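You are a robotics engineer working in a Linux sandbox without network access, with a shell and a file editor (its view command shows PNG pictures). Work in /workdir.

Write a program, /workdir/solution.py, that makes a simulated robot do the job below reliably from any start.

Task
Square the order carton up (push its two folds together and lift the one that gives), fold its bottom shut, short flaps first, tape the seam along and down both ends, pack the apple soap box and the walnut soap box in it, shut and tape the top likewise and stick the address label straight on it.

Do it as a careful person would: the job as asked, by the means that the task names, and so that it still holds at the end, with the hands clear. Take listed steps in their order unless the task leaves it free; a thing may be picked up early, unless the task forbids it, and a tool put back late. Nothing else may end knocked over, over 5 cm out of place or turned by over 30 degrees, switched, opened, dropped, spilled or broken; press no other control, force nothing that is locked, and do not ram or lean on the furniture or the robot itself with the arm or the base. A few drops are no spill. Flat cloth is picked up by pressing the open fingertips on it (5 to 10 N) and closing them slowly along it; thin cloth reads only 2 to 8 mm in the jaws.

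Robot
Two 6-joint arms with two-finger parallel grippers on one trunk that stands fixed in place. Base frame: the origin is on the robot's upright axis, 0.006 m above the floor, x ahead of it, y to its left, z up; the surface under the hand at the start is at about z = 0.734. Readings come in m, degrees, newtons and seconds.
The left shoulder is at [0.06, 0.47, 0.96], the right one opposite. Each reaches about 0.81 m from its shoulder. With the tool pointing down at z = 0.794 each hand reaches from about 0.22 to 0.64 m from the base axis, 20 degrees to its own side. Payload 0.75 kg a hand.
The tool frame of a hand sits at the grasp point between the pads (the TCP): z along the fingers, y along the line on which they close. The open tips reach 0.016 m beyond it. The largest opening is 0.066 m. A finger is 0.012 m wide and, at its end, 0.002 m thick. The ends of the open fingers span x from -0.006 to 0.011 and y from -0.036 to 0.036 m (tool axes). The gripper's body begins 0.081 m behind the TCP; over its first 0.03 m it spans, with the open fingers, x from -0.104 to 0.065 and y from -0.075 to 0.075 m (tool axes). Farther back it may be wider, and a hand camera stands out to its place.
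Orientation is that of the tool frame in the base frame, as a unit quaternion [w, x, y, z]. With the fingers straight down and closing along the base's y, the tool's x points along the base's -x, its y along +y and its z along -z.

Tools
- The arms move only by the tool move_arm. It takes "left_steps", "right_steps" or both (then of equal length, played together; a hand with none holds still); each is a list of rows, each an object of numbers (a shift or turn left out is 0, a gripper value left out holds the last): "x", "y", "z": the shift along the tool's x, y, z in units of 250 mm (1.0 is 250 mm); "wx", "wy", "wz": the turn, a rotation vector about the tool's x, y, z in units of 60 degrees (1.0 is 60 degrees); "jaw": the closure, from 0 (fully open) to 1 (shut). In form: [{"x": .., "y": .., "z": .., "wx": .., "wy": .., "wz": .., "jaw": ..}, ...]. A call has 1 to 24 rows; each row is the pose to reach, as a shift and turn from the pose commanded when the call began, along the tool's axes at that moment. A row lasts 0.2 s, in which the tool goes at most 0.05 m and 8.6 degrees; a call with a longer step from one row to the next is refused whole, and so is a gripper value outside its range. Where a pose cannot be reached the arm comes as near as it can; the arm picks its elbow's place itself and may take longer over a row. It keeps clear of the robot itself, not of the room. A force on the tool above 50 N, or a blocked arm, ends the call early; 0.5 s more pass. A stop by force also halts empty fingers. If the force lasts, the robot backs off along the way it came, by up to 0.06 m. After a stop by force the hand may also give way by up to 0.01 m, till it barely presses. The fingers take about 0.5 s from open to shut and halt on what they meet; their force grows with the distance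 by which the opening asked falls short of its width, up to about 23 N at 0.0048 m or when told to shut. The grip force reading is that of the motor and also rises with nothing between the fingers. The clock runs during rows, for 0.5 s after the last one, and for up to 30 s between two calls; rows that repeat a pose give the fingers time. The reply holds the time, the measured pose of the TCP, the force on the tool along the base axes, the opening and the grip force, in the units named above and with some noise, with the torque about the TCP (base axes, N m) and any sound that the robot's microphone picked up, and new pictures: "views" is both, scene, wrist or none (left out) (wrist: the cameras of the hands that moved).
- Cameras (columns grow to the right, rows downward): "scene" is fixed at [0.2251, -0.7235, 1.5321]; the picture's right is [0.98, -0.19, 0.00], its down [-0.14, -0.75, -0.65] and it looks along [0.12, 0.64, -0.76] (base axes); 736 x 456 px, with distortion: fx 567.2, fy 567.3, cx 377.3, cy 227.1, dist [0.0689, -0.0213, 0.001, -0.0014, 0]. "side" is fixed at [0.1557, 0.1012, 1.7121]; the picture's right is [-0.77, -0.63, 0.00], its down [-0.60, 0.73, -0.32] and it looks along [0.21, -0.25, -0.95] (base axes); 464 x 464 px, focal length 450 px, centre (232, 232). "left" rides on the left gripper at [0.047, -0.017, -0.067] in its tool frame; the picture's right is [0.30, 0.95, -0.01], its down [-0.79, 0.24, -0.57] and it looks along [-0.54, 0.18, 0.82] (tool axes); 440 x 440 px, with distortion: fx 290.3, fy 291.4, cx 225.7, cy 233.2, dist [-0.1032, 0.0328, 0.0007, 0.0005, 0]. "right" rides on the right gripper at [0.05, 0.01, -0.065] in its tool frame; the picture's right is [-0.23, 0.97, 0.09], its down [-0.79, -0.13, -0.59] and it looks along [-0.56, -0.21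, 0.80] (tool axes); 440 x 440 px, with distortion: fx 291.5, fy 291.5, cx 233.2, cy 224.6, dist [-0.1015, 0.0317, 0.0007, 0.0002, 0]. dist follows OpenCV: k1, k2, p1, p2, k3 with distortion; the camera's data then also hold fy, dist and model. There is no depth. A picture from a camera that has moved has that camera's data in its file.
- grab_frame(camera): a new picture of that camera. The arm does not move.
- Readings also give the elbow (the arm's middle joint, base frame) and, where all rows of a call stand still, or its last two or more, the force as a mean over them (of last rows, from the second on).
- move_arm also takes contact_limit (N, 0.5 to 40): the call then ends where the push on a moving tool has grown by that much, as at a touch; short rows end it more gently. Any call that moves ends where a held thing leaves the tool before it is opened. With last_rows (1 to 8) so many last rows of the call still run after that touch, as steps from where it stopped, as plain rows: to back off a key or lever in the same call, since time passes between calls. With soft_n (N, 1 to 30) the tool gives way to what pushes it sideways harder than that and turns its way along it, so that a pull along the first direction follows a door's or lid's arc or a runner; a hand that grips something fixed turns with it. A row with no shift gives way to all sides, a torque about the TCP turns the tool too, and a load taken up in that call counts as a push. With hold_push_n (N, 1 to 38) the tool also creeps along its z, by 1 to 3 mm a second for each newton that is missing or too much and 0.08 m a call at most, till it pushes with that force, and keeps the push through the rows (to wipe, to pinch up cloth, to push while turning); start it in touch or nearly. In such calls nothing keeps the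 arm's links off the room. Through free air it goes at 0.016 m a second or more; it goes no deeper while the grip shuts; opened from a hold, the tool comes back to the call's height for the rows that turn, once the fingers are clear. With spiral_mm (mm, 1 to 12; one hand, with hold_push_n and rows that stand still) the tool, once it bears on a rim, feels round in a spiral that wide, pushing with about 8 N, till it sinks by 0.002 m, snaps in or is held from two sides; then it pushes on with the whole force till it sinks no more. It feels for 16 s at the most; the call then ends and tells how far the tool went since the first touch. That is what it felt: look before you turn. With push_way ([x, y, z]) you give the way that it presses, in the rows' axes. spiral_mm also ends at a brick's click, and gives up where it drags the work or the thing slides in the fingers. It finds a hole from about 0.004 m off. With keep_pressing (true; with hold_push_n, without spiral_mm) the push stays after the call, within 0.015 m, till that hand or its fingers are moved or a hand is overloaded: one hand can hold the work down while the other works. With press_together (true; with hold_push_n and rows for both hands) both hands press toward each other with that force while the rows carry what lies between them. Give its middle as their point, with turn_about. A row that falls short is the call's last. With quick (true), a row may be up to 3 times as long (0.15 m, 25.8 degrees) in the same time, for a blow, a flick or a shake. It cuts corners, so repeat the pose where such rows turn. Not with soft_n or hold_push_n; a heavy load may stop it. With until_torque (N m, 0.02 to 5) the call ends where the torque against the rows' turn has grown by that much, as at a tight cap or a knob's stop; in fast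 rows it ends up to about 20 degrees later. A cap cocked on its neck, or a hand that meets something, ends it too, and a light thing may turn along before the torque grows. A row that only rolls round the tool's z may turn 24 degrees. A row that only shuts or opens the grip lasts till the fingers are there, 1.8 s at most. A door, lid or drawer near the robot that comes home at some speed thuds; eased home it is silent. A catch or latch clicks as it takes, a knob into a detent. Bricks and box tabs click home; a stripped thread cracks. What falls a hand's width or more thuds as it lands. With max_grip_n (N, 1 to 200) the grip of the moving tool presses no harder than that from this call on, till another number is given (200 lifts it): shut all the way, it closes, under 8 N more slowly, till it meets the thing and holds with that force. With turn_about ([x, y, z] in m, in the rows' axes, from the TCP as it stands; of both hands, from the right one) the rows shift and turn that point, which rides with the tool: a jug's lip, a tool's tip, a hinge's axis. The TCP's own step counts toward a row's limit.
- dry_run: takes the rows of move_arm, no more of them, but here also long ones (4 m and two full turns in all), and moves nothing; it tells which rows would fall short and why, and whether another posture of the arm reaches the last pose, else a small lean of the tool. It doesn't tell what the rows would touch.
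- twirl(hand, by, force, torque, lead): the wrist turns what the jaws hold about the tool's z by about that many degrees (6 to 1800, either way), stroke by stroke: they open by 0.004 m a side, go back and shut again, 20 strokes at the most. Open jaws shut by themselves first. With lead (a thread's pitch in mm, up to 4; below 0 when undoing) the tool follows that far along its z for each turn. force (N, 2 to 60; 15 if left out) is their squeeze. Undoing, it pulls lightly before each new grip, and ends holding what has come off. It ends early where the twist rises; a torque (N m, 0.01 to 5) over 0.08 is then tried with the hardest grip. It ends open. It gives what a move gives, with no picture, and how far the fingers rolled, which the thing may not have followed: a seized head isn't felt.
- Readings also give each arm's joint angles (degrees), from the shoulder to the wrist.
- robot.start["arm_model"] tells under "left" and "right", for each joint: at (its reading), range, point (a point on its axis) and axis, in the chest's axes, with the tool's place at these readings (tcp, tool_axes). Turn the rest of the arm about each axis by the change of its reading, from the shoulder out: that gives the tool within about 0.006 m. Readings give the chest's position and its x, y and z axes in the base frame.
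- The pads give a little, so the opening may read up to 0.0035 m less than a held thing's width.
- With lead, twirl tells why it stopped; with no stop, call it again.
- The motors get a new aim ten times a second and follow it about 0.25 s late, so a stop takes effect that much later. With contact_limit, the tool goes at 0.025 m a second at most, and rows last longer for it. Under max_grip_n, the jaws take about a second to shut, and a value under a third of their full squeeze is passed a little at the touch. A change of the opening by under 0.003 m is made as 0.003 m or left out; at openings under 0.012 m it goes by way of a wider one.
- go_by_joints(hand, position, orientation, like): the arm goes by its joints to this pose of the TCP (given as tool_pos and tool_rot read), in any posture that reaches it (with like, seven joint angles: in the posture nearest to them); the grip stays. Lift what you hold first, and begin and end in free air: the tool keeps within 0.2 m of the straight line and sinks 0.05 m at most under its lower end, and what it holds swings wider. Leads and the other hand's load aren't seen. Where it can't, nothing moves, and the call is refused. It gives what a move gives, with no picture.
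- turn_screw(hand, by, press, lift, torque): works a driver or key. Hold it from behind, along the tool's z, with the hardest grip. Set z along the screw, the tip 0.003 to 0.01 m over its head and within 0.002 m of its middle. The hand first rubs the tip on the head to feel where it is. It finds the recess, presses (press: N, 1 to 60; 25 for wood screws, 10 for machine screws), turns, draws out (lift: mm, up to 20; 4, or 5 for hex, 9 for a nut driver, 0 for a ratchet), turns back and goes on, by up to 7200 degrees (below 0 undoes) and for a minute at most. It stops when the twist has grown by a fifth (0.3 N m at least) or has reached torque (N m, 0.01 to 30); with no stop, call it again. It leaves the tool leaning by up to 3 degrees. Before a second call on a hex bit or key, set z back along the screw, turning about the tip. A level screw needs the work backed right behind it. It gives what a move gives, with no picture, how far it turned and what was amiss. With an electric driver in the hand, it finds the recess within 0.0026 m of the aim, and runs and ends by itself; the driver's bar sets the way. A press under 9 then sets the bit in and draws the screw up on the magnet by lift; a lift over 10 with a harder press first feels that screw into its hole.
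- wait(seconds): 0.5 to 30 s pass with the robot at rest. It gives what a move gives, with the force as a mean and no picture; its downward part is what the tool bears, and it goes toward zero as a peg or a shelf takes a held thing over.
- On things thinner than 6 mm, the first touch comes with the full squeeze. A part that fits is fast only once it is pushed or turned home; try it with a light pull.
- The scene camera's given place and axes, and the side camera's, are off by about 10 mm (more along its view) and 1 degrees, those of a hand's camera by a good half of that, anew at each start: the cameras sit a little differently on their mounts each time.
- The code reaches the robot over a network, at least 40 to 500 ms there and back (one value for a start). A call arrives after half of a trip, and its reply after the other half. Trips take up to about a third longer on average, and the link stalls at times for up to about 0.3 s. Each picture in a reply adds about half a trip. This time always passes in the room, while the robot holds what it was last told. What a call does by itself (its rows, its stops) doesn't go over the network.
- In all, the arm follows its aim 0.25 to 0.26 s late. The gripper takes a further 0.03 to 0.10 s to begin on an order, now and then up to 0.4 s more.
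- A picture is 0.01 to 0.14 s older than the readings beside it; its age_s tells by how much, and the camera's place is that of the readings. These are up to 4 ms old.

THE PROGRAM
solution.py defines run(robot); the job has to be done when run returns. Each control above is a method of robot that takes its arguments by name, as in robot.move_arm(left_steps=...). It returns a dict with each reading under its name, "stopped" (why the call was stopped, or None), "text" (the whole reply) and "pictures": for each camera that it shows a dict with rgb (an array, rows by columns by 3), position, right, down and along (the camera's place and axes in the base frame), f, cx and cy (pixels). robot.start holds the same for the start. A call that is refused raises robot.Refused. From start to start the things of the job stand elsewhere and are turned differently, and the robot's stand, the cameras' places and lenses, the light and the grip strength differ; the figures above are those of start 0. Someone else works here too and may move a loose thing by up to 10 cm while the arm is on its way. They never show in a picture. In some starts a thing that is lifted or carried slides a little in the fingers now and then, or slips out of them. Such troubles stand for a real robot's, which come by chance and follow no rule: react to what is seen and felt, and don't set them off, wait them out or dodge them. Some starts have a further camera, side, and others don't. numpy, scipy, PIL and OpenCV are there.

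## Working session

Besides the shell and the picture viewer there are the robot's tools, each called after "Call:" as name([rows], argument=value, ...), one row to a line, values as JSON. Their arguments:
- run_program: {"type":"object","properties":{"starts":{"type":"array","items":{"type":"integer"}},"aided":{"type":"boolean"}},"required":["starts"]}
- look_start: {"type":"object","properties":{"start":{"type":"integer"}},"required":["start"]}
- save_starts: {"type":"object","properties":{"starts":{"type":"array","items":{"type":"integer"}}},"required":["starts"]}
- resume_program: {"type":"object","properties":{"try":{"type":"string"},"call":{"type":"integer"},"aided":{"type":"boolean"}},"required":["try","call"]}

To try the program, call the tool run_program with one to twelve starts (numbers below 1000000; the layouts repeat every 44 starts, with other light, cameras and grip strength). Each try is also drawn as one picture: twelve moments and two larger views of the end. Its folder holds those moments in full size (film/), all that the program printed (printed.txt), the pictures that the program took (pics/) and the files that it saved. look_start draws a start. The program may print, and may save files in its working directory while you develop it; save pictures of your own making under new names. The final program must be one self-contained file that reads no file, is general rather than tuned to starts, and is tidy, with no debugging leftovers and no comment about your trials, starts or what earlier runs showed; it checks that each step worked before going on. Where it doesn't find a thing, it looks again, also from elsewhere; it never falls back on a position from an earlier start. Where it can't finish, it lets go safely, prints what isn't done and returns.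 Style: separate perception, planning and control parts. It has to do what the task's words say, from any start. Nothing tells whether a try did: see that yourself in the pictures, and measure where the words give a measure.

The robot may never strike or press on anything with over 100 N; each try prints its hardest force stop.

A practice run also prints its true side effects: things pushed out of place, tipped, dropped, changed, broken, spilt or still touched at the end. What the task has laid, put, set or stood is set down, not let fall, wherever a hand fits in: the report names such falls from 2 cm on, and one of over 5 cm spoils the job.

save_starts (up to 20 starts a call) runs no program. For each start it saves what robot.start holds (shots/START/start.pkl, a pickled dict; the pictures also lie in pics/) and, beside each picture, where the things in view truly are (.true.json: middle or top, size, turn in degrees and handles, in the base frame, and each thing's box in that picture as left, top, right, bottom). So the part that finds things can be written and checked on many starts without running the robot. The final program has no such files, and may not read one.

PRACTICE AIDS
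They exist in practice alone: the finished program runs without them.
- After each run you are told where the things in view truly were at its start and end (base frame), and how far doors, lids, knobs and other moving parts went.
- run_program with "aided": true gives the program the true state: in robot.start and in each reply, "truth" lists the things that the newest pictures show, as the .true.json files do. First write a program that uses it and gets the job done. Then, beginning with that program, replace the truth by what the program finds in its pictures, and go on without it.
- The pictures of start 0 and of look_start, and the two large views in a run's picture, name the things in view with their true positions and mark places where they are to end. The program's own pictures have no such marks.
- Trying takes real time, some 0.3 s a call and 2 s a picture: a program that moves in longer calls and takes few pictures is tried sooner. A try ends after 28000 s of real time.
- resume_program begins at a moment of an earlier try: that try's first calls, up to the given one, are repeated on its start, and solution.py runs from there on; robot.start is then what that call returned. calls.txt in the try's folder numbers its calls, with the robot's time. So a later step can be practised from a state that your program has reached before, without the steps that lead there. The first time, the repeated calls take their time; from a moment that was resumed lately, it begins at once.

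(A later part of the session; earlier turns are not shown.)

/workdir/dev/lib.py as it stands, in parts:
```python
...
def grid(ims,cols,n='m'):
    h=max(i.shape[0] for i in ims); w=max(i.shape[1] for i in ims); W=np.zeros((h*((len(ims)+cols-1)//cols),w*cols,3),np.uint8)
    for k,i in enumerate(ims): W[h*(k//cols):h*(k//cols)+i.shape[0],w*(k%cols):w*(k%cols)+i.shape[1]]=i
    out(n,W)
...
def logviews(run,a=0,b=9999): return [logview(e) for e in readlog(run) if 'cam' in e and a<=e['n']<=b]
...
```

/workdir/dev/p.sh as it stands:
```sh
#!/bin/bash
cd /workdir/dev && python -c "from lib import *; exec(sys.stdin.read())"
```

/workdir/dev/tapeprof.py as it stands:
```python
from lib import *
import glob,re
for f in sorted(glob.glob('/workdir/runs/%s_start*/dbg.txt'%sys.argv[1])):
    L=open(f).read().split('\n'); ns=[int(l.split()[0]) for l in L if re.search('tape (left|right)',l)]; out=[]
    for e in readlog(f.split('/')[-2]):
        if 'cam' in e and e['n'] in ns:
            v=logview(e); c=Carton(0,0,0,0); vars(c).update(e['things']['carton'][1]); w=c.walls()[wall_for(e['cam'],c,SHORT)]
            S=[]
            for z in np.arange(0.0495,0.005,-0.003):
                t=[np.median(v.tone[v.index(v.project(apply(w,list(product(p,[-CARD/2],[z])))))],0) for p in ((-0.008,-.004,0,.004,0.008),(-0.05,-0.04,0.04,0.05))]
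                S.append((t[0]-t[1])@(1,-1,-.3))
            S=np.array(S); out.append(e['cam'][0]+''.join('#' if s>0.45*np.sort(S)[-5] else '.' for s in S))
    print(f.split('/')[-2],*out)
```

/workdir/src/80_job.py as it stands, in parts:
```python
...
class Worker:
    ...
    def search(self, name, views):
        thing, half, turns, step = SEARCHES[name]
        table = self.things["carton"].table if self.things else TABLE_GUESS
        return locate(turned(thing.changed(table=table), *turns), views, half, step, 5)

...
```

Call:
run_program(starts=[2220,2217,2226,2227,2228,2229,2230,2231,2232], aided=true)

```text
start 2220: the program ran to its end; ended at 1519 s after 762 calls; force stops 0; side effects: none; picture: runs/127_start2220/film.png
truly, at the start (base frame, m): apple soap box middle [0.339, 0.048, 0.757], turned 92.0 degrees; order carton inside top [0.221, -0.206, 0.821], turned -90.0 degrees; walnut soap box middle [0.264, 0.154, 0.757], turned -78.0 degrees; address label middle [0.526, 0.08, 0.817], turned -111.0 degrees; label feeder middle [0.55, 0.07, 0.78], turned -111.0 degrees; order carton front top flap middle [0.355, -0.207, 0.744], turned to 0.0 degrees (shut 90.0, open 0.0); order carton left top flap middle [0.351, -0.172, 0.751], turned to 0.0 degrees (shut 90.0, open 0.0); order carton back top flap middle [0.354, -0.357, 0.753], turned to 0.0 degrees (shut 90.0, open 0.0); order carton left wall middle [0.266, -0.171, 0.751], turned to 2.0 degrees (shut 90.0, open 0.0); order carton back wall middle [0.266, -0.356, 0.753], turned to 178.0 degrees (shut 90.0, open 0.0); order carton right top flap middle [0.35, -0.392, 0.747], turned to -0.0 degrees (shut 90.0, open 0.0); order carton right wall middle [0.266, -0.392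, 0.747], turned to 2.0 degrees (shut 90.0, open 0.0); order carton left bottom flap middle [0.181, -0.171, 0.751], turned to 0.0 degrees (shut 90.0, open 0.0); order carton back bottom flap middle [0.177, -0.356, 0.753], turned to 0.0 degrees (shut 90.0, open 0.0); carton leaflet middle [0.689, -0.345, 0.875], turned -97.0 degrees; red tape gun middle [0.379, -0.553, 0.771], turned -25.0 degrees
truly, at the end (base frame, m): order carton middle [0.469, -0.033, 0.795], turned -41.0 degrees; address label middle [0.421, -0.09, 0.847], turned -131.0 degrees; red tape gun middle [0.375, -0.552, 0.771], turned -26.0 degrees
truly, parts that move: order carton front top flap turns from 90 (shut) to 0 (open) degrees: 0 at the start, -3.3 to 90.4 on the way, 90.4 at the end; order carton left top flap turns from 90 (shut) to 0 (open) degrees: 0 at the start, 0 to 155.7 on the way, 93 at the end; order carton back top flap turns from 90 (shut) to 0 (open) degrees: 0 at the start, -2.1 to 90.4 on the way, 90.4 at the end; order carton left wall turns from 90 (shut) to 0 (open) degrees: 2 at the start, 2 to 135 on the way, 87.5 at the end; order carton back wall turns from 90 (shut) to 0 (open) degrees: 178 at the start, 45 to 178 on the way, 92.5 at the end; order carton right top flap turns from 90 (shut) to 0 (open) degrees: -0 at the start, -0 to 156.2 on the way, 93.5 at the end; order carton right wall turns from 90 (shut) to 0 (open) degrees: 2 at the start, 2 to 135 on the way, 87.5 at the end; order carton left bottom flap turns from 90 (shut) to 0 (open) degrees: 0 at the start, 0 to 155.6 on the way, 89.9 at the end
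clock 1518 calls 762 cpu 139 MB 317

start 2217: the program ran to its end; ended at 1215 s after 686 calls; force stops 0; side effects: none; picture: runs/127_start2217/film.png
truly, at the start (base frame, m): order carton middle [0.428, -0.178, 0.739], turned -93.0 degrees; apple soap box middle [0.444, -0.005, 0.752], turned -174.0 degrees; order carton inside top [0.383, -0.176, 0.815], turned -93.0 degrees; walnut soap box middle [0.404, 0.181, 0.752], turned -25.0 degrees; address label middle [0.583, 0.079, 0.812], turned -94.0 degrees; order carton left bottom flap middle [0.344, -0.139, 0.745], turned to 0.0 degrees (shut 90.0, open 0.0); order carton front bottom flap middle [0.339, -0.174, 0.739], turned to 0.0 degrees (shut 90.0, open 0.0); order carton left wall middle [0.429, -0.143, 0.745], turned to 2.0 degrees (shut 90.0, open 0.0); order carton back bottom flap middle [0.332, -0.324, 0.748], turned to 0.0 degrees (shut 90.0, open 0.0); label feeder middle [0.609, 0.077, 0.774], turned -94.0 degrees; order carton left top flap middle [0.514, -0.147, 0.745], turned to 0.0 degrees (shut 90.0, open 0.0); order carton back wall middle [0.421, -0.328, 0.748], turned to 178.0 degrees (shut 90.0, open 0.0); order carton front top flap middle [0.517, -0.182, 0.739], turned to 0.0 degrees (shut 90.0, open 0.0); order carton right bottom flap middle [0.335, -0.359, 0.741], turned to -0.0 degrees (shut 90.0, open 0.0); order carton right wall middle [0.42, -0.363, 0.741], turned to 2.0 degrees (shut 90.0, open 0.0); order carton back top flap middle [0.51, -0.332, 0.748], turned to 0.0 degrees (shut 90.0, open 0.0)
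truly, at the end (base frame, m): order carton middle [0.456, -0.05, 0.789], turned -39.0 degrees; address label middle [0.409, -0.107, 0.842], turned -129.0 degrees; red tape gun middle [0.439, -0.561, 0.766], turned -33.0 degrees
truly, parts that move: order carton left bottom flap turns from 90 (shut) to 0 (open) degrees: 0 at the start, 0 to 156.1 on the way, 89.9 at the end; order carton front bottom flap turns from 90 (shut) to 0 (open) degrees: 0 at the start, 0 to 90.4 on the way, 90.2 at the end; order carton left wall turns from 90 (shut) to 0 (open) degrees: 2 at the start, 2 to 135 on the way, 87.4 at the end; order carton back bottom flap turns from 90 (shut) to 0 (open) degrees: 0 at the start, 0 to 90.4 on the way, 90.2 at the end; order carton left top flap turns from 90 (shut) to 0 (open) degrees: 0 at the start, 0 to 155.9 on the way, 92.5 at the end; order carton back wall turns from 90 (shut) to 0 (open) degrees: 178 at the start, 45 to 178 on the way, 92.6 at the end; order carton front top flap turns from 90 (shut) to 0 (open) degrees: 0 at the start, -1.5 to 90.4 on the way, 90.4 at the end; order carton right bottom flap turns from 90 (shut) to 0 (open) degrees: -0 at the start, -0 to 155.7 on the way, 89.8 at the end
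clock 1215 calls 686 cpu 128 MB 318

start 2226: the program ran to its end; ended at 1388 s after 773 calls; force stops 0; side effects: none; picture: runs/127_start2226/film.png
truly, at the start (base frame, m): order carton middle [0.421, -0.078, 0.751], turned -80.0 degrees; apple soap box middle [0.408, 0.185, 0.764], turned -74.0 degrees; order carton inside top [0.377, -0.086, 0.828], turned -80.0 degrees; walnut soap box middle [0.319, 0.166, 0.764], turned 166.0 degrees; address label middle [0.548, 0.148, 0.824], turned -81.0 degrees; order carton left bottom flap middle [0.332, -0.058, 0.757], turned to 0.0 degrees (shut 90.0, open 0.0); order carton front bottom flap middle [0.334, -0.093, 0.751], turned to 0.0 degrees (shut 90.0, open 0.0); order carton left wall middle [0.415, -0.043, 0.757], turned to 2.0 degrees (shut 90.0, open 0.0); order carton back bottom flap middle [0.36, -0.241, 0.76], turned to 0.0 degrees (shut 90.0, open 0.0); order carton back wall middle [0.447, -0.226, 0.76], turned to 178.0 degrees (shut 90.0, open 0.0); order carton right bottom flap middle [0.37, -0.275, 0.753], turned to -0.0 degrees (shut 90.0, open 0.0); order carton left top flap middle [0.499, -0.029, 0.757], turned to 0.0 degrees (shut 90.0, open 0.0); order carton front top flap middle [0.509, -0.063, 0.751], turned to 0.0 degrees (shut 90.0, open 0.0); label feeder middle [0.574, 0.152, 0.787], turned -81.0 degrees; order carton right wall middle [0.453, -0.26, 0.753], turned to 2.0 degrees (shut 90.0, open 0.0); order carton back top flap middle [0.535, -0.21, 0.76], turned to 0.0 degrees (shut 90.0, open 0.0)
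truly, at the end (base frame, m): order carton middle [0.467, -0.041, 0.801], turned -41.0 degrees; address label middle [0.411, -0.097, 0.853], turned -131.0 degrees; red tape gun middle [0.421, -0.451, 0.778], turned 57.0 degrees
truly, parts that move: order carton left bottom flap turns from 90 (shut) to 0 (open) degrees: 0 at the start, 0 to 156 on the way, 89.9 at the end; order carton front bottom flap turns from 90 (shut) to 0 (open) degrees: 0 at the start, 0 to 90.9 on the way, 90.2 at the end; order carton left wall turns from 90 (shut) to 0 (open) degrees: 2 at the start, 2 to 135 on the way, 89.9 at the end; order carton back bottom flap turns from 90 (shut) to 0 (open) degrees: 0 at the start, 0 to 90.9 on the way, 90.2 at the end; order carton back wall turns from 90 (shut) to 0 (open) degrees: 178 at the start, 45 to 178 on the way, 90.1 at the end; order carton right bottom flap turns from 90 (shut) to 0 (open) degrees: -0 at the start, -0 to 156 on the way, 89.9 at the end; order carton left top flap turns from 90 (shut) to 0 (open) degrees: 0 at the start, 0 to 156 on the way, 98.1 at the end; order carton front top flap turns from 90 (shut) to 0 (open) degrees: 0 at the start, -0.4 to 90.9 on the way, 90.8 at the end
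clock 1388 calls 773 cpu 157 MB 319

start 2227: the program ran to its end; ended at 1277 s after 731 calls; force stops 0; side effects: none; picture: runs/127_start2227/film.png
truly, at the start (base frame, m): order carton middle [0.406, -0.143, 0.74], turned -91.0 degrees; apple soap box middle [0.396, 0.011, 0.753], turned 171.0 degrees; order carton inside top [0.362, -0.142, 0.817], turned -91.0 degrees; walnut soap box middle [0.363, 0.227, 0.753], turned 32.0 degrees; address label middle [0.504, 0.135, 0.814], turned -88.0 degrees; order carton front bottom flap middle [0.318, -0.142, 0.74], turned to 0.0 degrees (shut 90.0, open 0.0); order carton back bottom flap middle [0.316, -0.292, 0.749], turned to 0.0 degrees (shut 90.0, open 0.0); order carton back wall middle [0.405, -0.292, 0.749], turned to 178.0 degrees (shut 90.0, open 0.0); order carton left bottom flap middle [0.322, -0.107, 0.747], turned to 0.0 degrees (shut 90.0, open 0.0); order carton left wall middle [0.407, -0.107, 0.747], turned to 2.0 degrees (shut 90.0, open 0.0); order carton right bottom flap middle [0.32, -0.327, 0.743], turned to -0.0 degrees (shut 90.0, open 0.0); order carton right wall middle [0.405, -0.328, 0.743], turned to 2.0 degrees (shut 90.0, open 0.0); order carton front top flap middle [0.495, -0.143, 0.74], turned to 0.0 degrees (shut 90.0, open 0.0); order carton back top flap middle [0.494, -0.293, 0.749], turned to 0.0 degrees (shut 90.0, open 0.0); order carton left top flap middle [0.492, -0.108, 0.747], turned to 0.0 degrees (shut 90.0, open 0.0); order carton right top flap middle [0.49, -0.328, 0.743], turned to -0.0 degrees (shut 90.0, open 0.0)
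truly, at the end (base frame, m): order carton middle [0.463, -0.042, 0.791], turned -41.0 degrees; address label middle [0.409, -0.098, 0.843], turned -130.0 degrees; red tape gun middle [0.432, -0.505, 0.767], turned 32.0 degrees
truly, parts that move: order carton front bottom flap turns from 90 (shut) to 0 (open) degrees: 0 at the start, 0 to 90.4 on the way, 90.1 at the end; order carton back bottom flap turns from 90 (shut) to 0 (open) degrees: 0 at the start, 0 to 90.4 on the way, 90.1 at the end; order carton back wall turns from 90 (shut) to 0 (open) degrees: 178 at the start, 45 to 178 on the way, 92.5 at the end; order carton left bottom flap turns from 90 (shut) to 0 (open) degrees: 0 at the start, 0 to 155.6 on the way, 89.9 at the end; order carton left wall turns from 90 (shut) to 0 (open) degrees: 2 at the start, 2 to 135 on the way, 87.5 at the end; order carton right bottom flap turns from 90 (shut) to 0 (open) degrees: -0 at the start, -0 to 156 on the way, 89.8 at the end; order carton right wall turns from 90 (shut) to 0 (open) degrees: 2 at the start, 2 to 135 on the way, 87.5 at the end; order carton front top flap turns from 90 (shut) to 0 (open) degrees: 0 at the start, -1.2 to 90.4 on the way, 90.4 at the end
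step 1 Trouble('no way to move the walnut')
clock 1277 calls 731 cpu 139 MB 304

start 2228: the program ran to its end; ended at 1173 s after 672 calls; force stops 0; side effects: none; picture: runs/127_start2228/film.png
truly, at the start (base frame, m): order carton middle [0.389, -0.15, 0.747], turned -87.0 degrees; apple soap box middle [0.352, 0.092, 0.76], turned 40.0 degrees; order carton inside top [0.344, -0.153, 0.824], turned -87.0 degrees; walnut soap box middle [0.46, 0.046, 0.76], turned 8.0 degrees; address label middle [0.639, 0.116, 0.821], turned -115.0 degrees; order carton back wall middle [0.397, -0.3, 0.756], turned to 178.0 degrees (shut 90.0, open 0.0); order carton left wall middle [0.387, -0.115, 0.754], turned to 2.0 degrees (shut 90.0, open 0.0); order carton back top flap middle [0.486, -0.295, 0.756], turned to 0.0 degrees (shut 90.0, open 0.0); order carton back bottom flap middle [0.308, -0.305, 0.756], turned to 0.0 degrees (shut 90.0, open 0.0); order carton front top flap middle [0.478, -0.146, 0.747], turned to 0.0 degrees (shut 90.0, open 0.0); order carton front bottom flap middle [0.3, -0.155, 0.747], turned to 0.0 degrees (shut 90.0, open 0.0); order carton right wall middle [0.399, -0.335, 0.75], turned to 2.0 degrees (shut 90.0, open 0.0); order carton left top flap middle [0.472, -0.111, 0.754], turned to 0.0 degrees (shut 90.0, open 0.0); order carton left bottom flap middle [0.302, -0.12, 0.754], turned to 0.0 degrees (shut 90.0, open 0.0); order carton right top flap middle [0.484, -0.331, 0.75], turned to -0.0 degrees (shut 90.0, open 0.0); order carton right bottom flap middle [0.314, -0.34, 0.75], turned to -0.0 degrees (shut 90.0, open 0.0)
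truly, at the end (base frame, m): order carton middle [0.465, -0.043, 0.798], turned -42.0 degrees; address label middle [0.41, -0.099, 0.85], turned -132.0 degrees
truly, parts that move: order carton back wall turns from 90 (shut) to 0 (open) degrees: 178 at the start, 46 to 178 on the way, 92.6 at the end; order carton left wall turns from 90 (shut) to 0 (open) degrees: 2 at the start, 2 to 134 on the way, 87.4 at the end; order carton back top flap turns from 90 (shut) to 0 (open) degrees: 0 at the start, -0.4 to 90.5 on the way, 90.4 at the end; order carton back bottom flap turns from 90 (shut) to 0 (open) degrees: 0 at the start, 0 to 90.4 on the way, 90.1 at the end; order carton front top flap turns from 90 (shut) to 0 (open) degrees: 0 at the start, 0 to 90.4 on the way, 90.3 at the end; order carton front bottom flap turns from 90 (shut) to 0 (open) degrees: 0 at the start, 0 to 90.4 on the way, 90.1 at the end; order carton right wall turns from 90 (shut) to 0 (open) degrees: 2 at the start, 2 to 134 on the way, 87.4 at the end; order carton left top flap turns from 90 (shut) to 0 (open) degrees: 0 at the start, 0 to 155.9 on the way, 92.2 at the end
clock 1172 calls 672 cpu 126 MB 321

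start 2229: the program ran to its end; ended at 1475 s after 642 calls; force stops 0; side effects: none; picture: runs/127_start2229/film.png
truly, at the start (base frame, m): apple soap box middle [0.396, 0.217, 0.759], turned -17.0 degrees; order carton inside top [0.464, -0.153, 0.822], turned -120.0 degrees; walnut soap box middle [0.392, 0.091, 0.759], turned 3.0 degrees; address label middle [0.536, 0.128, 0.819], turned -85.0 degrees; order carton front bottom flap middle [0.426, -0.131, 0.746], turned to 0.0 degrees (shut 90.0, open 0.0); order carton back bottom flap middle [0.35, -0.261, 0.755], turned to 0.0 degrees (shut 90.0, open 0.0); order carton left bottom flap middle [0.447, -0.103, 0.752], turned to 0.0 degrees (shut 90.0, open 0.0); order carton right bottom flap middle [0.336, -0.293, 0.748], turned to -0.0 degrees (shut 90.0, open 0.0); order carton back wall middle [0.427, -0.305, 0.755], turned to 178.0 degrees (shut 90.0, open 0.0); order carton left wall middle [0.52, -0.145, 0.752], turned to 2.0 degrees (shut 90.0, open 0.0); order carton right wall middle [0.409, -0.336, 0.748], turned to 2.0 degrees (shut 90.0, open 0.0); order carton left top flap middle [0.593, -0.188, 0.752], turned to 0.0 degrees (shut 90.0, open 0.0); order carton front top flap middle [0.579, -0.22, 0.746], turned to 0.0 degrees (shut 90.0, open 0.0); order carton back top flap middle [0.504, -0.35, 0.755], turned to 0.0 degrees (shut 90.0, open 0.0); order carton right top flap middle [0.483, -0.378, 0.748], turned to -0.0 degrees (shut 90.0, open 0.0); label feeder middle [0.561, 0.13, 0.781], turned -85.0 degrees
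truly, at the end (base frame, m): order carton middle [0.458, -0.033, 0.796], turned -40.0 degrees; apple soap box middle [0.449, -0.096, 0.765], turned 50.0 degrees; walnut soap box middle [0.41, -0.055, 0.765], turned 50.0 degrees; address label middle [0.409, -0.086, 0.849], turned -128.0 degrees
truly, parts that move: order carton front bottom flap turns from 90 (shut) to 0 (open) degrees: 0 at the start, 0 to 90.4 on the way, 90 at the end; order carton back bottom flap turns from 90 (shut) to 0 (open) degrees: 0 at the start, 0 to 90.5 on the way, 90 at the end; order carton left bottom flap turns from 90 (shut) to 0 (open) degrees: 0 at the start, 0 to 155.4 on the way, 89.7 at the end; order carton right bottom flap turns from 90 (shut) to 0 (open) degrees: -0 at the start, -0.1 to 155.9 on the way, 89.8 at the end; order carton back wall turns from 90 (shut) to 0 (open) degrees: 178 at the start, 45 to 178 on the way, 92.6 at the end; order carton left wall turns from 90 (shut) to 0 (open) degrees: 2 at the start, 2 to 135 on the way, 87.4 at the end; order carton right wall turns from 90 (shut) to 0 (open) degrees: 2 at the start, 2 to 135 on the way, 87.4 at the end; order carton left top flap turns from 90 (shut) to 0 (open) degrees: 0 at the start, 0 to 155.6 on the way, 93.1 at the end
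clock 1475 calls 642 cpu 135 MB 314

start 2230: the program ran to its end; ended at 1680 s after 830 calls; force stops 0; side effects: none; picture: runs/127_start2230/film.png
truly, at the start (base frame, m): order carton middle [0.488, -0.145, 0.738], turned -100.0 degrees; apple soap box middle [0.449, 0.081, 0.751], turned -37.0 degrees; order carton inside top [0.445, -0.137, 0.815], turned -100.0 degrees; walnut soap box middle [0.598, -0.018, 0.751], turned 172.0 degrees; address label middle [0.593, 0.104, 0.812], turned -89.0 degrees; order carton back bottom flap middle [0.374, -0.276, 0.747], turned to 0.0 degrees (shut 90.0, open 0.0); order carton front bottom flap middle [0.401, -0.129, 0.738], turned to 0.0 degrees (shut 90.0, open 0.0); order carton right bottom flap middle [0.371, -0.312, 0.741], turned to -0.0 degrees (shut 90.0, open 0.0); order carton back wall middle [0.461, -0.293, 0.747], turned to 178.0 degrees (shut 90.0, open 0.0); order carton left bottom flap middle [0.411, -0.095, 0.745], turned to 0.0 degrees (shut 90.0, open 0.0); order carton right wall middle [0.455, -0.327, 0.741], turned to 2.0 degrees (shut 90.0, open 0.0); order carton left wall middle [0.495, -0.111, 0.745], turned to 2.0 degrees (shut 90.0, open 0.0); order carton back top flap middle [0.549, -0.309, 0.747], turned to 0.0 degrees (shut 90.0, open 0.0); label feeder middle [0.619, 0.104, 0.774], turned -89.0 degrees; order carton right top flap middle [0.538, -0.343, 0.741], turned to -0.0 degrees (shut 90.0, open 0.0); order carton front top flap middle [0.576, -0.161, 0.738], turned to 0.0 degrees (shut 90.0, open 0.0)
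truly, at the end (base frame, m): order carton middle [0.466, -0.041, 0.789], turned -41.0 degrees; apple soap box middle [0.46, -0.1, 0.758], turned 50.0 degrees; order carton inside top [0.416, -0.1, 0.744], turned -41.0 degrees; walnut soap box middle [0.413, -0.061, 0.758], turned -132.0 degrees; address label middle [0.41, -0.097, 0.841], turned -132.0 degrees; red tape gun middle [0.482, -0.532, 0.765], turned -33.0 degrees
truly, parts that move: order carton back bottom flap turns from 90 (shut) to 0 (open) degrees: 0 at the start, 0 to 90.6 on the way, 90 at the end; order carton front bottom flap turns from 90 (shut) to 0 (open) degrees: 0 at the start, 0 to 90.8 on the way, 90 at the end; order carton right bottom flap turns from 90 (shut) to 0 (open) degrees: -0 at the start, -0 to 156.1 on the way, 89.7 at the end; order carton back wall turns from 90 (shut) to 0 (open) degrees: 178 at the start, 45.6 to 178 on the way, 91 at the end; order carton left bottom flap turns from 90 (shut) to 0 (open) degrees: 0 at the start, 0 to 155.9 on the way, 89.7 at the end; order carton right wall turns from 90 (shut) to 0 (open) degrees: 2 at the start, 2 to 134.4 on the way, 89 at the end; order carton left wall turns from 90 (shut) to 0 (open) degrees: 2 at the start, 2 to 134.4 on the way, 89 at the end; order carton back top flap turns from 90 (shut) to 0 (open) degrees: 0 at the start, 0 to 90.9 on the way, 90.7 at the end
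clock 1680 calls 830 cpu 201 MB 313

start 2231: the program ran to its end; ended at 1464 s after 694 calls; force stops 0; side effects: none; picture: runs/127_start2231/film.png
truly, at the start (base frame, m): order carton middle [0.44, -0.243, 0.74], turned -76.0 degrees; apple soap box middle [0.512, -0.03, 0.753], turned -91.0 degrees; order carton inside top [0.397, -0.254, 0.817], turned -76.0 degrees; walnut soap box middle [0.416, 0.011, 0.753], turned 173.0 degrees; address label middle [0.504, 0.138, 0.814], turned -67.0 degrees; order carton left bottom flap middle [0.349, -0.23, 0.747], turned to 0.0 degrees (shut 90.0, open 0.0); order carton left wall middle [0.432, -0.209, 0.747], turned to 2.0 degrees (shut 90.0, open 0.0); order carton front bottom flap middle [0.354, -0.265, 0.74], turned to 0.0 degrees (shut 90.0, open 0.0); order carton left top flap middle [0.514, -0.188, 0.747], turned to 0.0 degrees (shut 90.0, open 0.0); order carton front top flap middle [0.526, -0.221, 0.74], turned to 0.0 degrees (shut 90.0, open 0.0); order carton back bottom flap middle [0.391, -0.41, 0.749], turned to 0.0 degrees (shut 90.0, open 0.0); order carton back wall middle [0.478, -0.388, 0.749], turned to 178.0 degrees (shut 90.0, open 0.0); label feeder middle [0.528, 0.148, 0.776], turned -67.0 degrees; order carton right bottom flap middle [0.404, -0.443, 0.743], turned to -0.0 degrees (shut 90.0, open 0.0); order carton right wall middle [0.486, -0.422, 0.743], turned to 2.0 degrees (shut 90.0, open 0.0); order carton back top flap middle [0.564, -0.366, 0.749], turned to 0.0 degrees (shut 90.0, open 0.0)
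truly, at the end (base frame, m): order carton middle [0.449, -0.048, 0.791], turned -35.0 degrees; apple soap box middle [0.452, -0.123, 0.76], turned 51.0 degrees; order carton inside top [0.405, -0.11, 0.746], turned -35.0 degrees; walnut soap box middle [0.396, -0.084, 0.759], turned -124.0 degrees; address label middle [0.406, -0.108, 0.843], turned -126.0 degrees; red tape gun middle [0.536, -0.608, 0.767], turned 48.0 degrees; order carton back wall middle [0.365, -0.176, 0.791], turned to 92.3 degrees (shut 90.0, open 0.0)
truly, parts that move: order carton left bottom flap turns from 90 (shut) to 0 (open) degrees: 0 at the start, -0.6 to 156.6 on the way, 89.7 at the end; order carton left wall turns from 90 (shut) to 0 (open) degrees: 2 at the start, 2 to 135 on the way, 87.7 at the end; order carton front bottom flap turns from 90 (shut) to 0 (open) degrees: 0 at the start, -0.2 to 90.4 on the way, 90 at the end; order carton left top flap turns from 90 (shut) to 0 (open) degrees: 0 at the start, 0 to 155.4 on the way, 92.5 at the end; order carton front top flap turns from 90 (shut) to 0 (open) degrees: 0 at the start, -0.9 to 90.4 on the way, 90.4 at the end; order carton back bottom flap turns from 90 (shut) to 0 (open) degrees: 0 at the start, 0 to 90.4 on the way, 90 at the end; order carton back wall turns from 90 (shut) to 0 (open) degrees: 178 at the start, 45 to 178 on the way, 92.3 at the end; order carton right bottom flap turns from 90 (shut) to 0 (open) degrees: -0 at the start, -0 to 155 on the way, 89.7 at the end
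step 8 Trouble('stopped in row 1 (left hand): the held thing left the tool; the commanded pose is now the m
clock 1464 calls 694 cpu 145 MB 303

start 2232: the program ran to its end; ended at 1301 s after 639 calls; force stops 0; side effects: none; picture: runs/127_start2232/film.png
truly, at the start (base frame, m): order carton middle [0.339, -0.109, 0.739], turned -74.0 degrees; apple soap box middle [0.267, 0.215, 0.752], turned 17.0 degrees; order carton inside top [0.297, -0.121, 0.816], turned -74.0 degrees; walnut soap box middle [0.315, 0.056, 0.752], turned -66.0 degrees; address label middle [0.404, 0.227, 0.812], turned -60.0 degrees; label feeder middle [0.427, 0.241, 0.775], turned -60.0 degrees; order carton left wall middle [0.33, -0.075, 0.745], turned to 2.0 degrees (shut 90.0, open 0.0); order carton left bottom flap middle [0.248, -0.099, 0.745], turned to 0.0 degrees (shut 90.0, open 0.0); order carton front bottom flap middle [0.254, -0.133, 0.739], turned to 0.0 degrees (shut 90.0, open 0.0); order carton left top flap middle [0.412, -0.052, 0.745], turned to 0.0 degrees (shut 90.0, open 0.0); order carton front top flap middle [0.425, -0.085, 0.739], turned to 0.0 degrees (shut 90.0, open 0.0); order carton back wall middle [0.381, -0.253, 0.748], turned to 178.0 degrees (shut 90.0, open 0.0); order carton back bottom flap middle [0.295, -0.278, 0.748], turned to 0.0 degrees (shut 90.0, open 0.0); order carton back top flap middle [0.466, -0.229, 0.748], turned to 0.0 degrees (shut 90.0, open 0.0)
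truly, at the end (base frame, m): order carton middle [0.464, -0.044, 0.789], turned -39.0 degrees; apple soap box middle [0.456, -0.108, 0.759], turned -125.0 degrees; walnut soap box middle [0.412, -0.067, 0.758], turned 51.0 degrees; address label middle [0.413, -0.102, 0.842], turned -130.0 degrees; red tape gun middle [0.475, -0.547, 0.766], turned 1.0 degrees; label feeder middle [0.427, 0.241, 0.775], turned -60.0 degrees
truly, parts that move: order carton left wall turns from 90 (shut) to 0 (open) degrees: 2 at the start, 2 to 135 on the way, 87.5 at the end; order carton left bottom flap turns from 90 (shut) to 0 (open) degrees: 0 at the start, 0 to 155.5 on the way, 89.7 at the end; order carton front bottom flap turns from 90 (shut) to 0 (open) degrees: 0 at the start, 0 to 90.4 on the way, 90 at the end; order carton left top flap turns from 90 (shut) to 0 (open) degrees: 0 at the start, -0.1 to 155.5 on the way, 92.4 at the end; order carton front top flap turns from 90 (shut) to 0 (open) degrees: 0 at the start, 0 to 90.4 on the way, 90.3 at the end; order carton back wall turns from 90 (shut) to 0 (open) degrees: 178 at the start, 45 to 178 on the way, 92.5 at the end; order carton back bottom flap turns from 90 (shut) to 0 (open) degrees: 0 at the start, 0 to 90.4 on the way, 90 at the end; order carton back top flap turns from 90 (shut) to 0 (open) degrees: 0 at the start, -0.7 to 90.4 on the way, 90.4 at the end
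clock 1301 calls 639 cpu 222 MB 327
```

```bash
cd /workdir; (cd dev; python tapeprof.py 127); grep -c "come loose" runs/127*/dbg.txt; grep -h "see label" runs/127*/dbg.txt | cut -c1-220 | awk 'NR%2==0'; grep -B8 -A16 TROUBLE runs/127_start2227/dbg.txt | cut -c1-200
```

```text
127_start2217 l############### r############### l############### r###############
127_start2220 l############### r############### l############### r###############
127_start2226 l############### r############### l#############.. r###############
127_start2227 l############### r############### l############### r###############
127_start2228 l############### r############### l############### r###############
127_start2229 l############### r############### l############### r###############
127_start2230 l############### r############### l############### r###############
127_start2231 l############### r############### l############### r###############
127_start2232 l############### r############### l.############## r###############
runs/127_start2217/dbg.txt:0
runs/127_start2220/dbg.txt:0
runs/127_start2226/dbg.txt:0
runs/127_start2227/dbg.txt:0
runs/127_start2228/dbg.txt:0
runs/127_start2229/dbg.txt:0
runs/127_start2230/dbg.txt:0
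runs/127_start2231/dbg.txt:0
runs/127_start2232/dbg.txt:0
684 1209s   see label {'x': 0.407, 'y': -0.101, 'yaw': 231.1, 'table': 0.844} agr [(0.77, 96), (0.83, 96), (0.85, 96)] res 0.87 err [-2.  6.  2.] 0.1
738 1474s   see label {'x': 0.42, 'y': -0.091, 'yaw': 229.1, 'table': 0.847} agr [(0.87, 96), (0.86, 52), (0.85, 96)] res 0.99 err [-1. -1. -0.] 0.1
755 1358s   see label {'x': 0.406, 'y': -0.096, 'yaw': 229.1, 'table': 0.853} agr [(0.82, 96), (0.83, 3), (0.83, 96)] res 0.96 err [-5.  1.  0.] 0.1
708 1244s   see label {'x': 0.409, 'y': -0.096, 'yaw': 229.7, 'table': 0.842} agr [(0.82, 64), (0.88, 90), (0.93, 96)] res 1.00 err [ 0.  2. -1.] -0.3
670 1167s   see label {'x': 0.41, 'y': -0.095, 'yaw': 228.2, 'table': 0.852} agr [(0.84, 96), (0.91, 91), (0.94, 96)] res 1.00 err [-0.  4.  2.] 0.2
640 1466s   see label {'x': 0.404, 'y': -0.087, 'yaw': 231.5, 'table': 0.849} agr [(0.75, 69), (0.92, 96)] res 1.00 err [-5. -1. -0.] -0.5
813 1653s   see label {'x': 0.411, 'y': -0.099, 'yaw': 227.8, 'table': 0.841} agr [(0.68, 96), (0.81, 96)] res 0.83 err [ 1. -2. -0.] -0.2
692 1457s   see label {'x': 0.406, 'y': -0.106, 'yaw': 234.4, 'table': 0.842} agr [(0.88, 96), (0.87, 96)] res 1.00 err [-0.  2. -1.] 0.4
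637 1296s   see label {'x': 0.409, 'y': -0.097, 'yaw': 230.4, 'table': 0.843} agr [(0.88, 96), (0.85, 96)] res 1.00 err [-4.  5.  1.] 0.4
59 136s CK 1
59 136s ===== 1 make room
59 136s plan [np.float64(1.8781010005994119), np.float64(2.089576925225959)] [ 0.407 -0.123] -90.478
59 136s move the walnut {'hand': 'left', 'side': 1, 'lean': 20, 'height': 0.008, 'tilt': 0, 'turn': 0, 'along': 0} 0.73
63 160s   see walnut {'x': 0.345, 'y': 0.244, 'yaw': 32.6, 'table': 0.737} agr [(0.17, 66), (0.0, 0), (0.15, 69)] res 0.16 err [ 52. -29.  -1.] 0.6
63 160s   see walnut {'x': 0.306, 'y': 0.256, 'yaw': 31.2, 'table': 0.737} agr [(0.36, 83), (0.0, 0), (0.17, 55)] res 0.37 err [ 13. -17.  -1.] -0.8
69 169s   see walnut {'x': 0.294, 'y': 0.275, 'yaw': 32.5, 'table': 0.737} agr [(0.9, 66), (0.8, 96), (0.78, 78)] res 0.83 err [ 1.  2. -1.] 0.5
69 169s WHY move the walnut [('l cam-stand p0', 1)]
69 169s TROUBLE Trouble('no way to move the walnut') ['make_room', 'tidy', 'shift', 'reach', 'choose', 'choose']
71 169s   >>   ('order ca', [0.406, -0.143, 0.74], -91.0, 0)
74 172s   see carton {'x': 0.405, 'y': -0.14, 'yaw': -90.6, 'table': 0.737} agr [(0.8, 278), (0.91, 239)] res 1.00 err [-1.  3. -1.] 0.4
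76 172s   see walnut {'x': 0.294, 'y': 0.276, 'yaw': 32.4, 'table': 0.737} agr [(0.78, 96), (0.76, 78)] res 0.83 err [ 1.  3. -1.] 0.4
78 172s   see apple {'x': 0.396, 'y': 0.013, 'yaw': -9.0, 'table': 0.737} agr [(0.77, 95), (0.89, 62)] res 0.79 err [ 0.  2. -1.] 0.0
80 172s   see gun {'x': 0.429, 'y': -0.507, 'yaw': 32.6, 'table': 0.737} agr [(0.71, 96), (0.75, 180)] res 0.98 err [-3.  0. -1.] 0.6
82 172s   see feeder {'x': 0.529, 'y': 0.137, 'yaw': -88.2, 'table': 0.737} agr [(0.79, 172), (0.87, 122)] res 0.97 err [-1.  1. -1.] -0.2
82 172s move the walnut {'hand': 'left', 'side': -1, 'lean': 0, 'height': 0.008, 'tilt': 0, 'turn': 0, 'along': 0} 0.484
86 182s   see walnut {'x': 0.293, 'y': 0.274, 'yaw': 32.5, 'table': 0.737} agr [(0.68, 85), (0.48, 11), (0.64, 64)] res 0.76 err [-0.  1. -1.] 0.5
94 193s    l [0.319 0.309 0.769] err [-1. -1.  2.] 1deg F [-0.9, 0.1, 1.1] gap 0.054
99 196s   see walnut {'x': 0.321, 'y': 0.31, 'yaw': 33.0, 'table': 0.737} agr [(0.73, 85), (0.61, 13), (0.63, 64)] res 0.75 err [-0.  1. -1.] -0.0
99 196s move the apple {'hand': 'left', 'side': -1, 'lean': 20, 'height': 0.008, 'tilt': 0, 'turn': 0, 'along': 0} 2.727
103 201s   see apple {'x': 0.396, 'y': 0.013, 'yaw': -9.3, 'table': 0.737} agr [(0.74, 71), (0.0, 0), (0.79, 52)] res 0.78 err [-0.  2. -1.] -0.3
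111 214s    l [0.435 0.31  0.765] err [-0. -1. -1.] 0deg F [1.1, 0.4, 3.8] gap 0.054
116 217s   see apple {'x': 0.441, 'y': 0.31, 'yaw': -9.5, 'table': 0.737} agr [(0.74, 67), (0.0, 0), (0.84, 52)] res 0.79 err [-0.  3. -1.] -0.5
116 217s astray []
119 225s CK 1r1
```

View /workdir/runs/127_start2231/film.png

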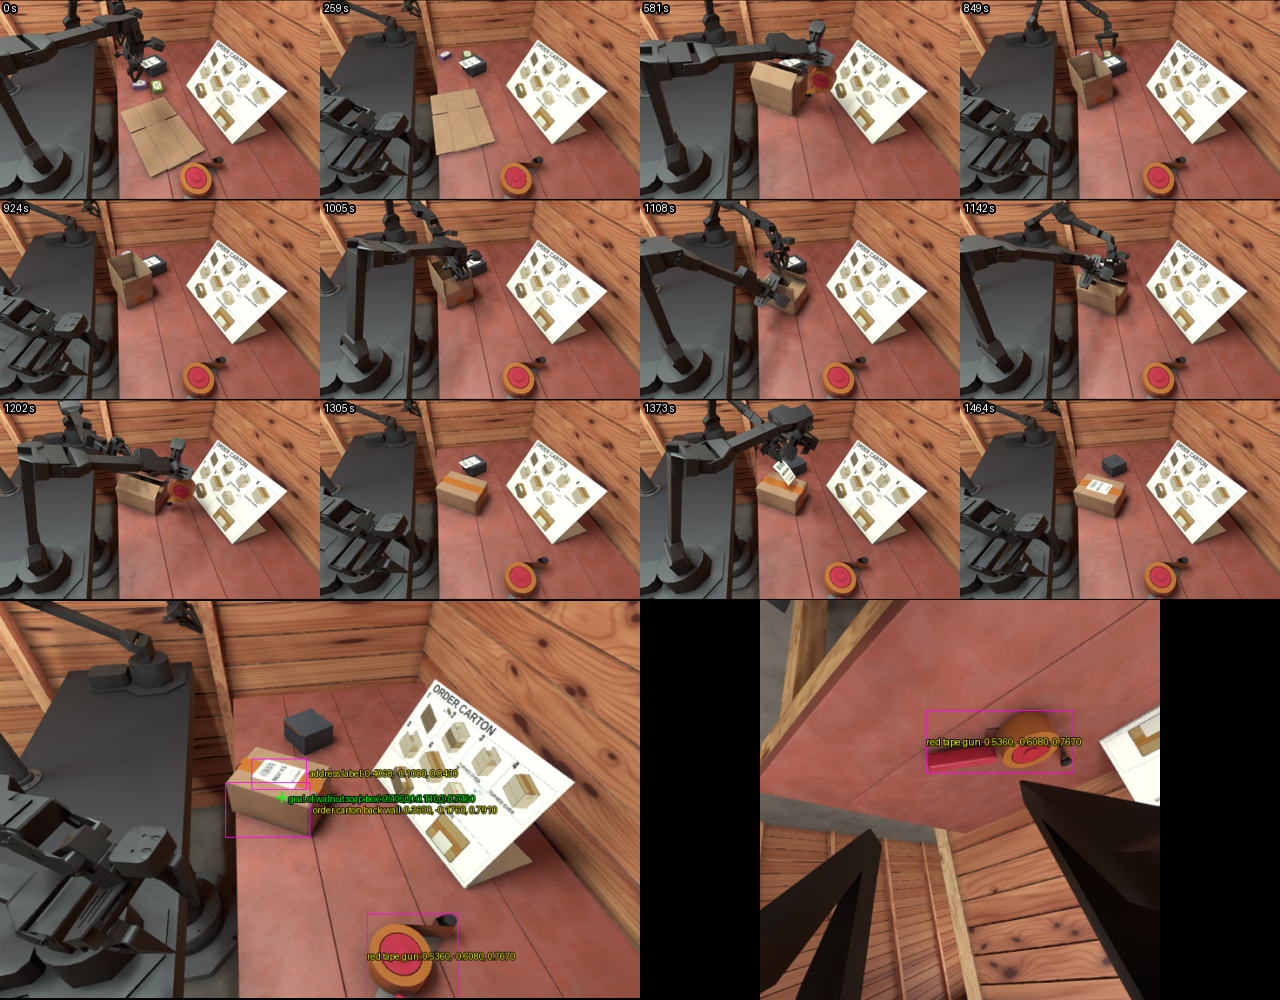

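```bash
cd /workdir && dev/p.sh <<'EOF'
import re
ims=[]
for s in (2226,2232):
    L=open(f'/workdir/runs/127_start{s}/dbg.txt').read().split('\n')
    print([l[:90] for l in L if 'roller' in l or '!' in l][-10:])
    ns=[int(l.split()[0]) for l in L if re.search('tape (left|right)',l)]
    for n in ns: ims.append(logviews(f'127_start{s}',n,n)[0].rgb)
grid(ims,4)
EOF
```

```text
['652 1132s   roller 1 [-88.  17.  -1.] behind -0.012 pull 1.2', '653 1132s !  rip, rip, rip', '653 1137s   roller 2 [-13.  17.   4.] behind -0.007 pull 1.2', '657 1137s !  rip', '663 1149s !  rip, rip, rip, rip', '664 1155s !  rip', '664 1159s   roller 3 [138. -15.   8.] behind -0.007 pull 1.2', '665 1159s !  rip, rip', '665 1164s   roller 4 [130. -46.  11.] behind 0.0 pull 1.2', '666 1164s !  snap']
['542 1073s !  rip', '542 1078s   roller 1 [-92.  13.   1.] behind -0.009 pull 1.2', '543 1078s !  rip, rip, rip', '543 1082s   roller 2 [-19.  16.   2.] behind -0.001 pull 1.2', '553 1097s !  rip, rip, rip, rip', '554 1106s   roller 3 [140.  -8.   1.] behind -0.0 pull 1.2', '555 1106s !  rip, rip', '555 1111s   roller 4 [127. -40.   4.] behind 0.006 pull 1.2', '556 1112s   roller 4 [127. -43.   4.] behind 0.003 pull 1.8', '557 1112s !  snap, rip, snap, rip, snap']
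```

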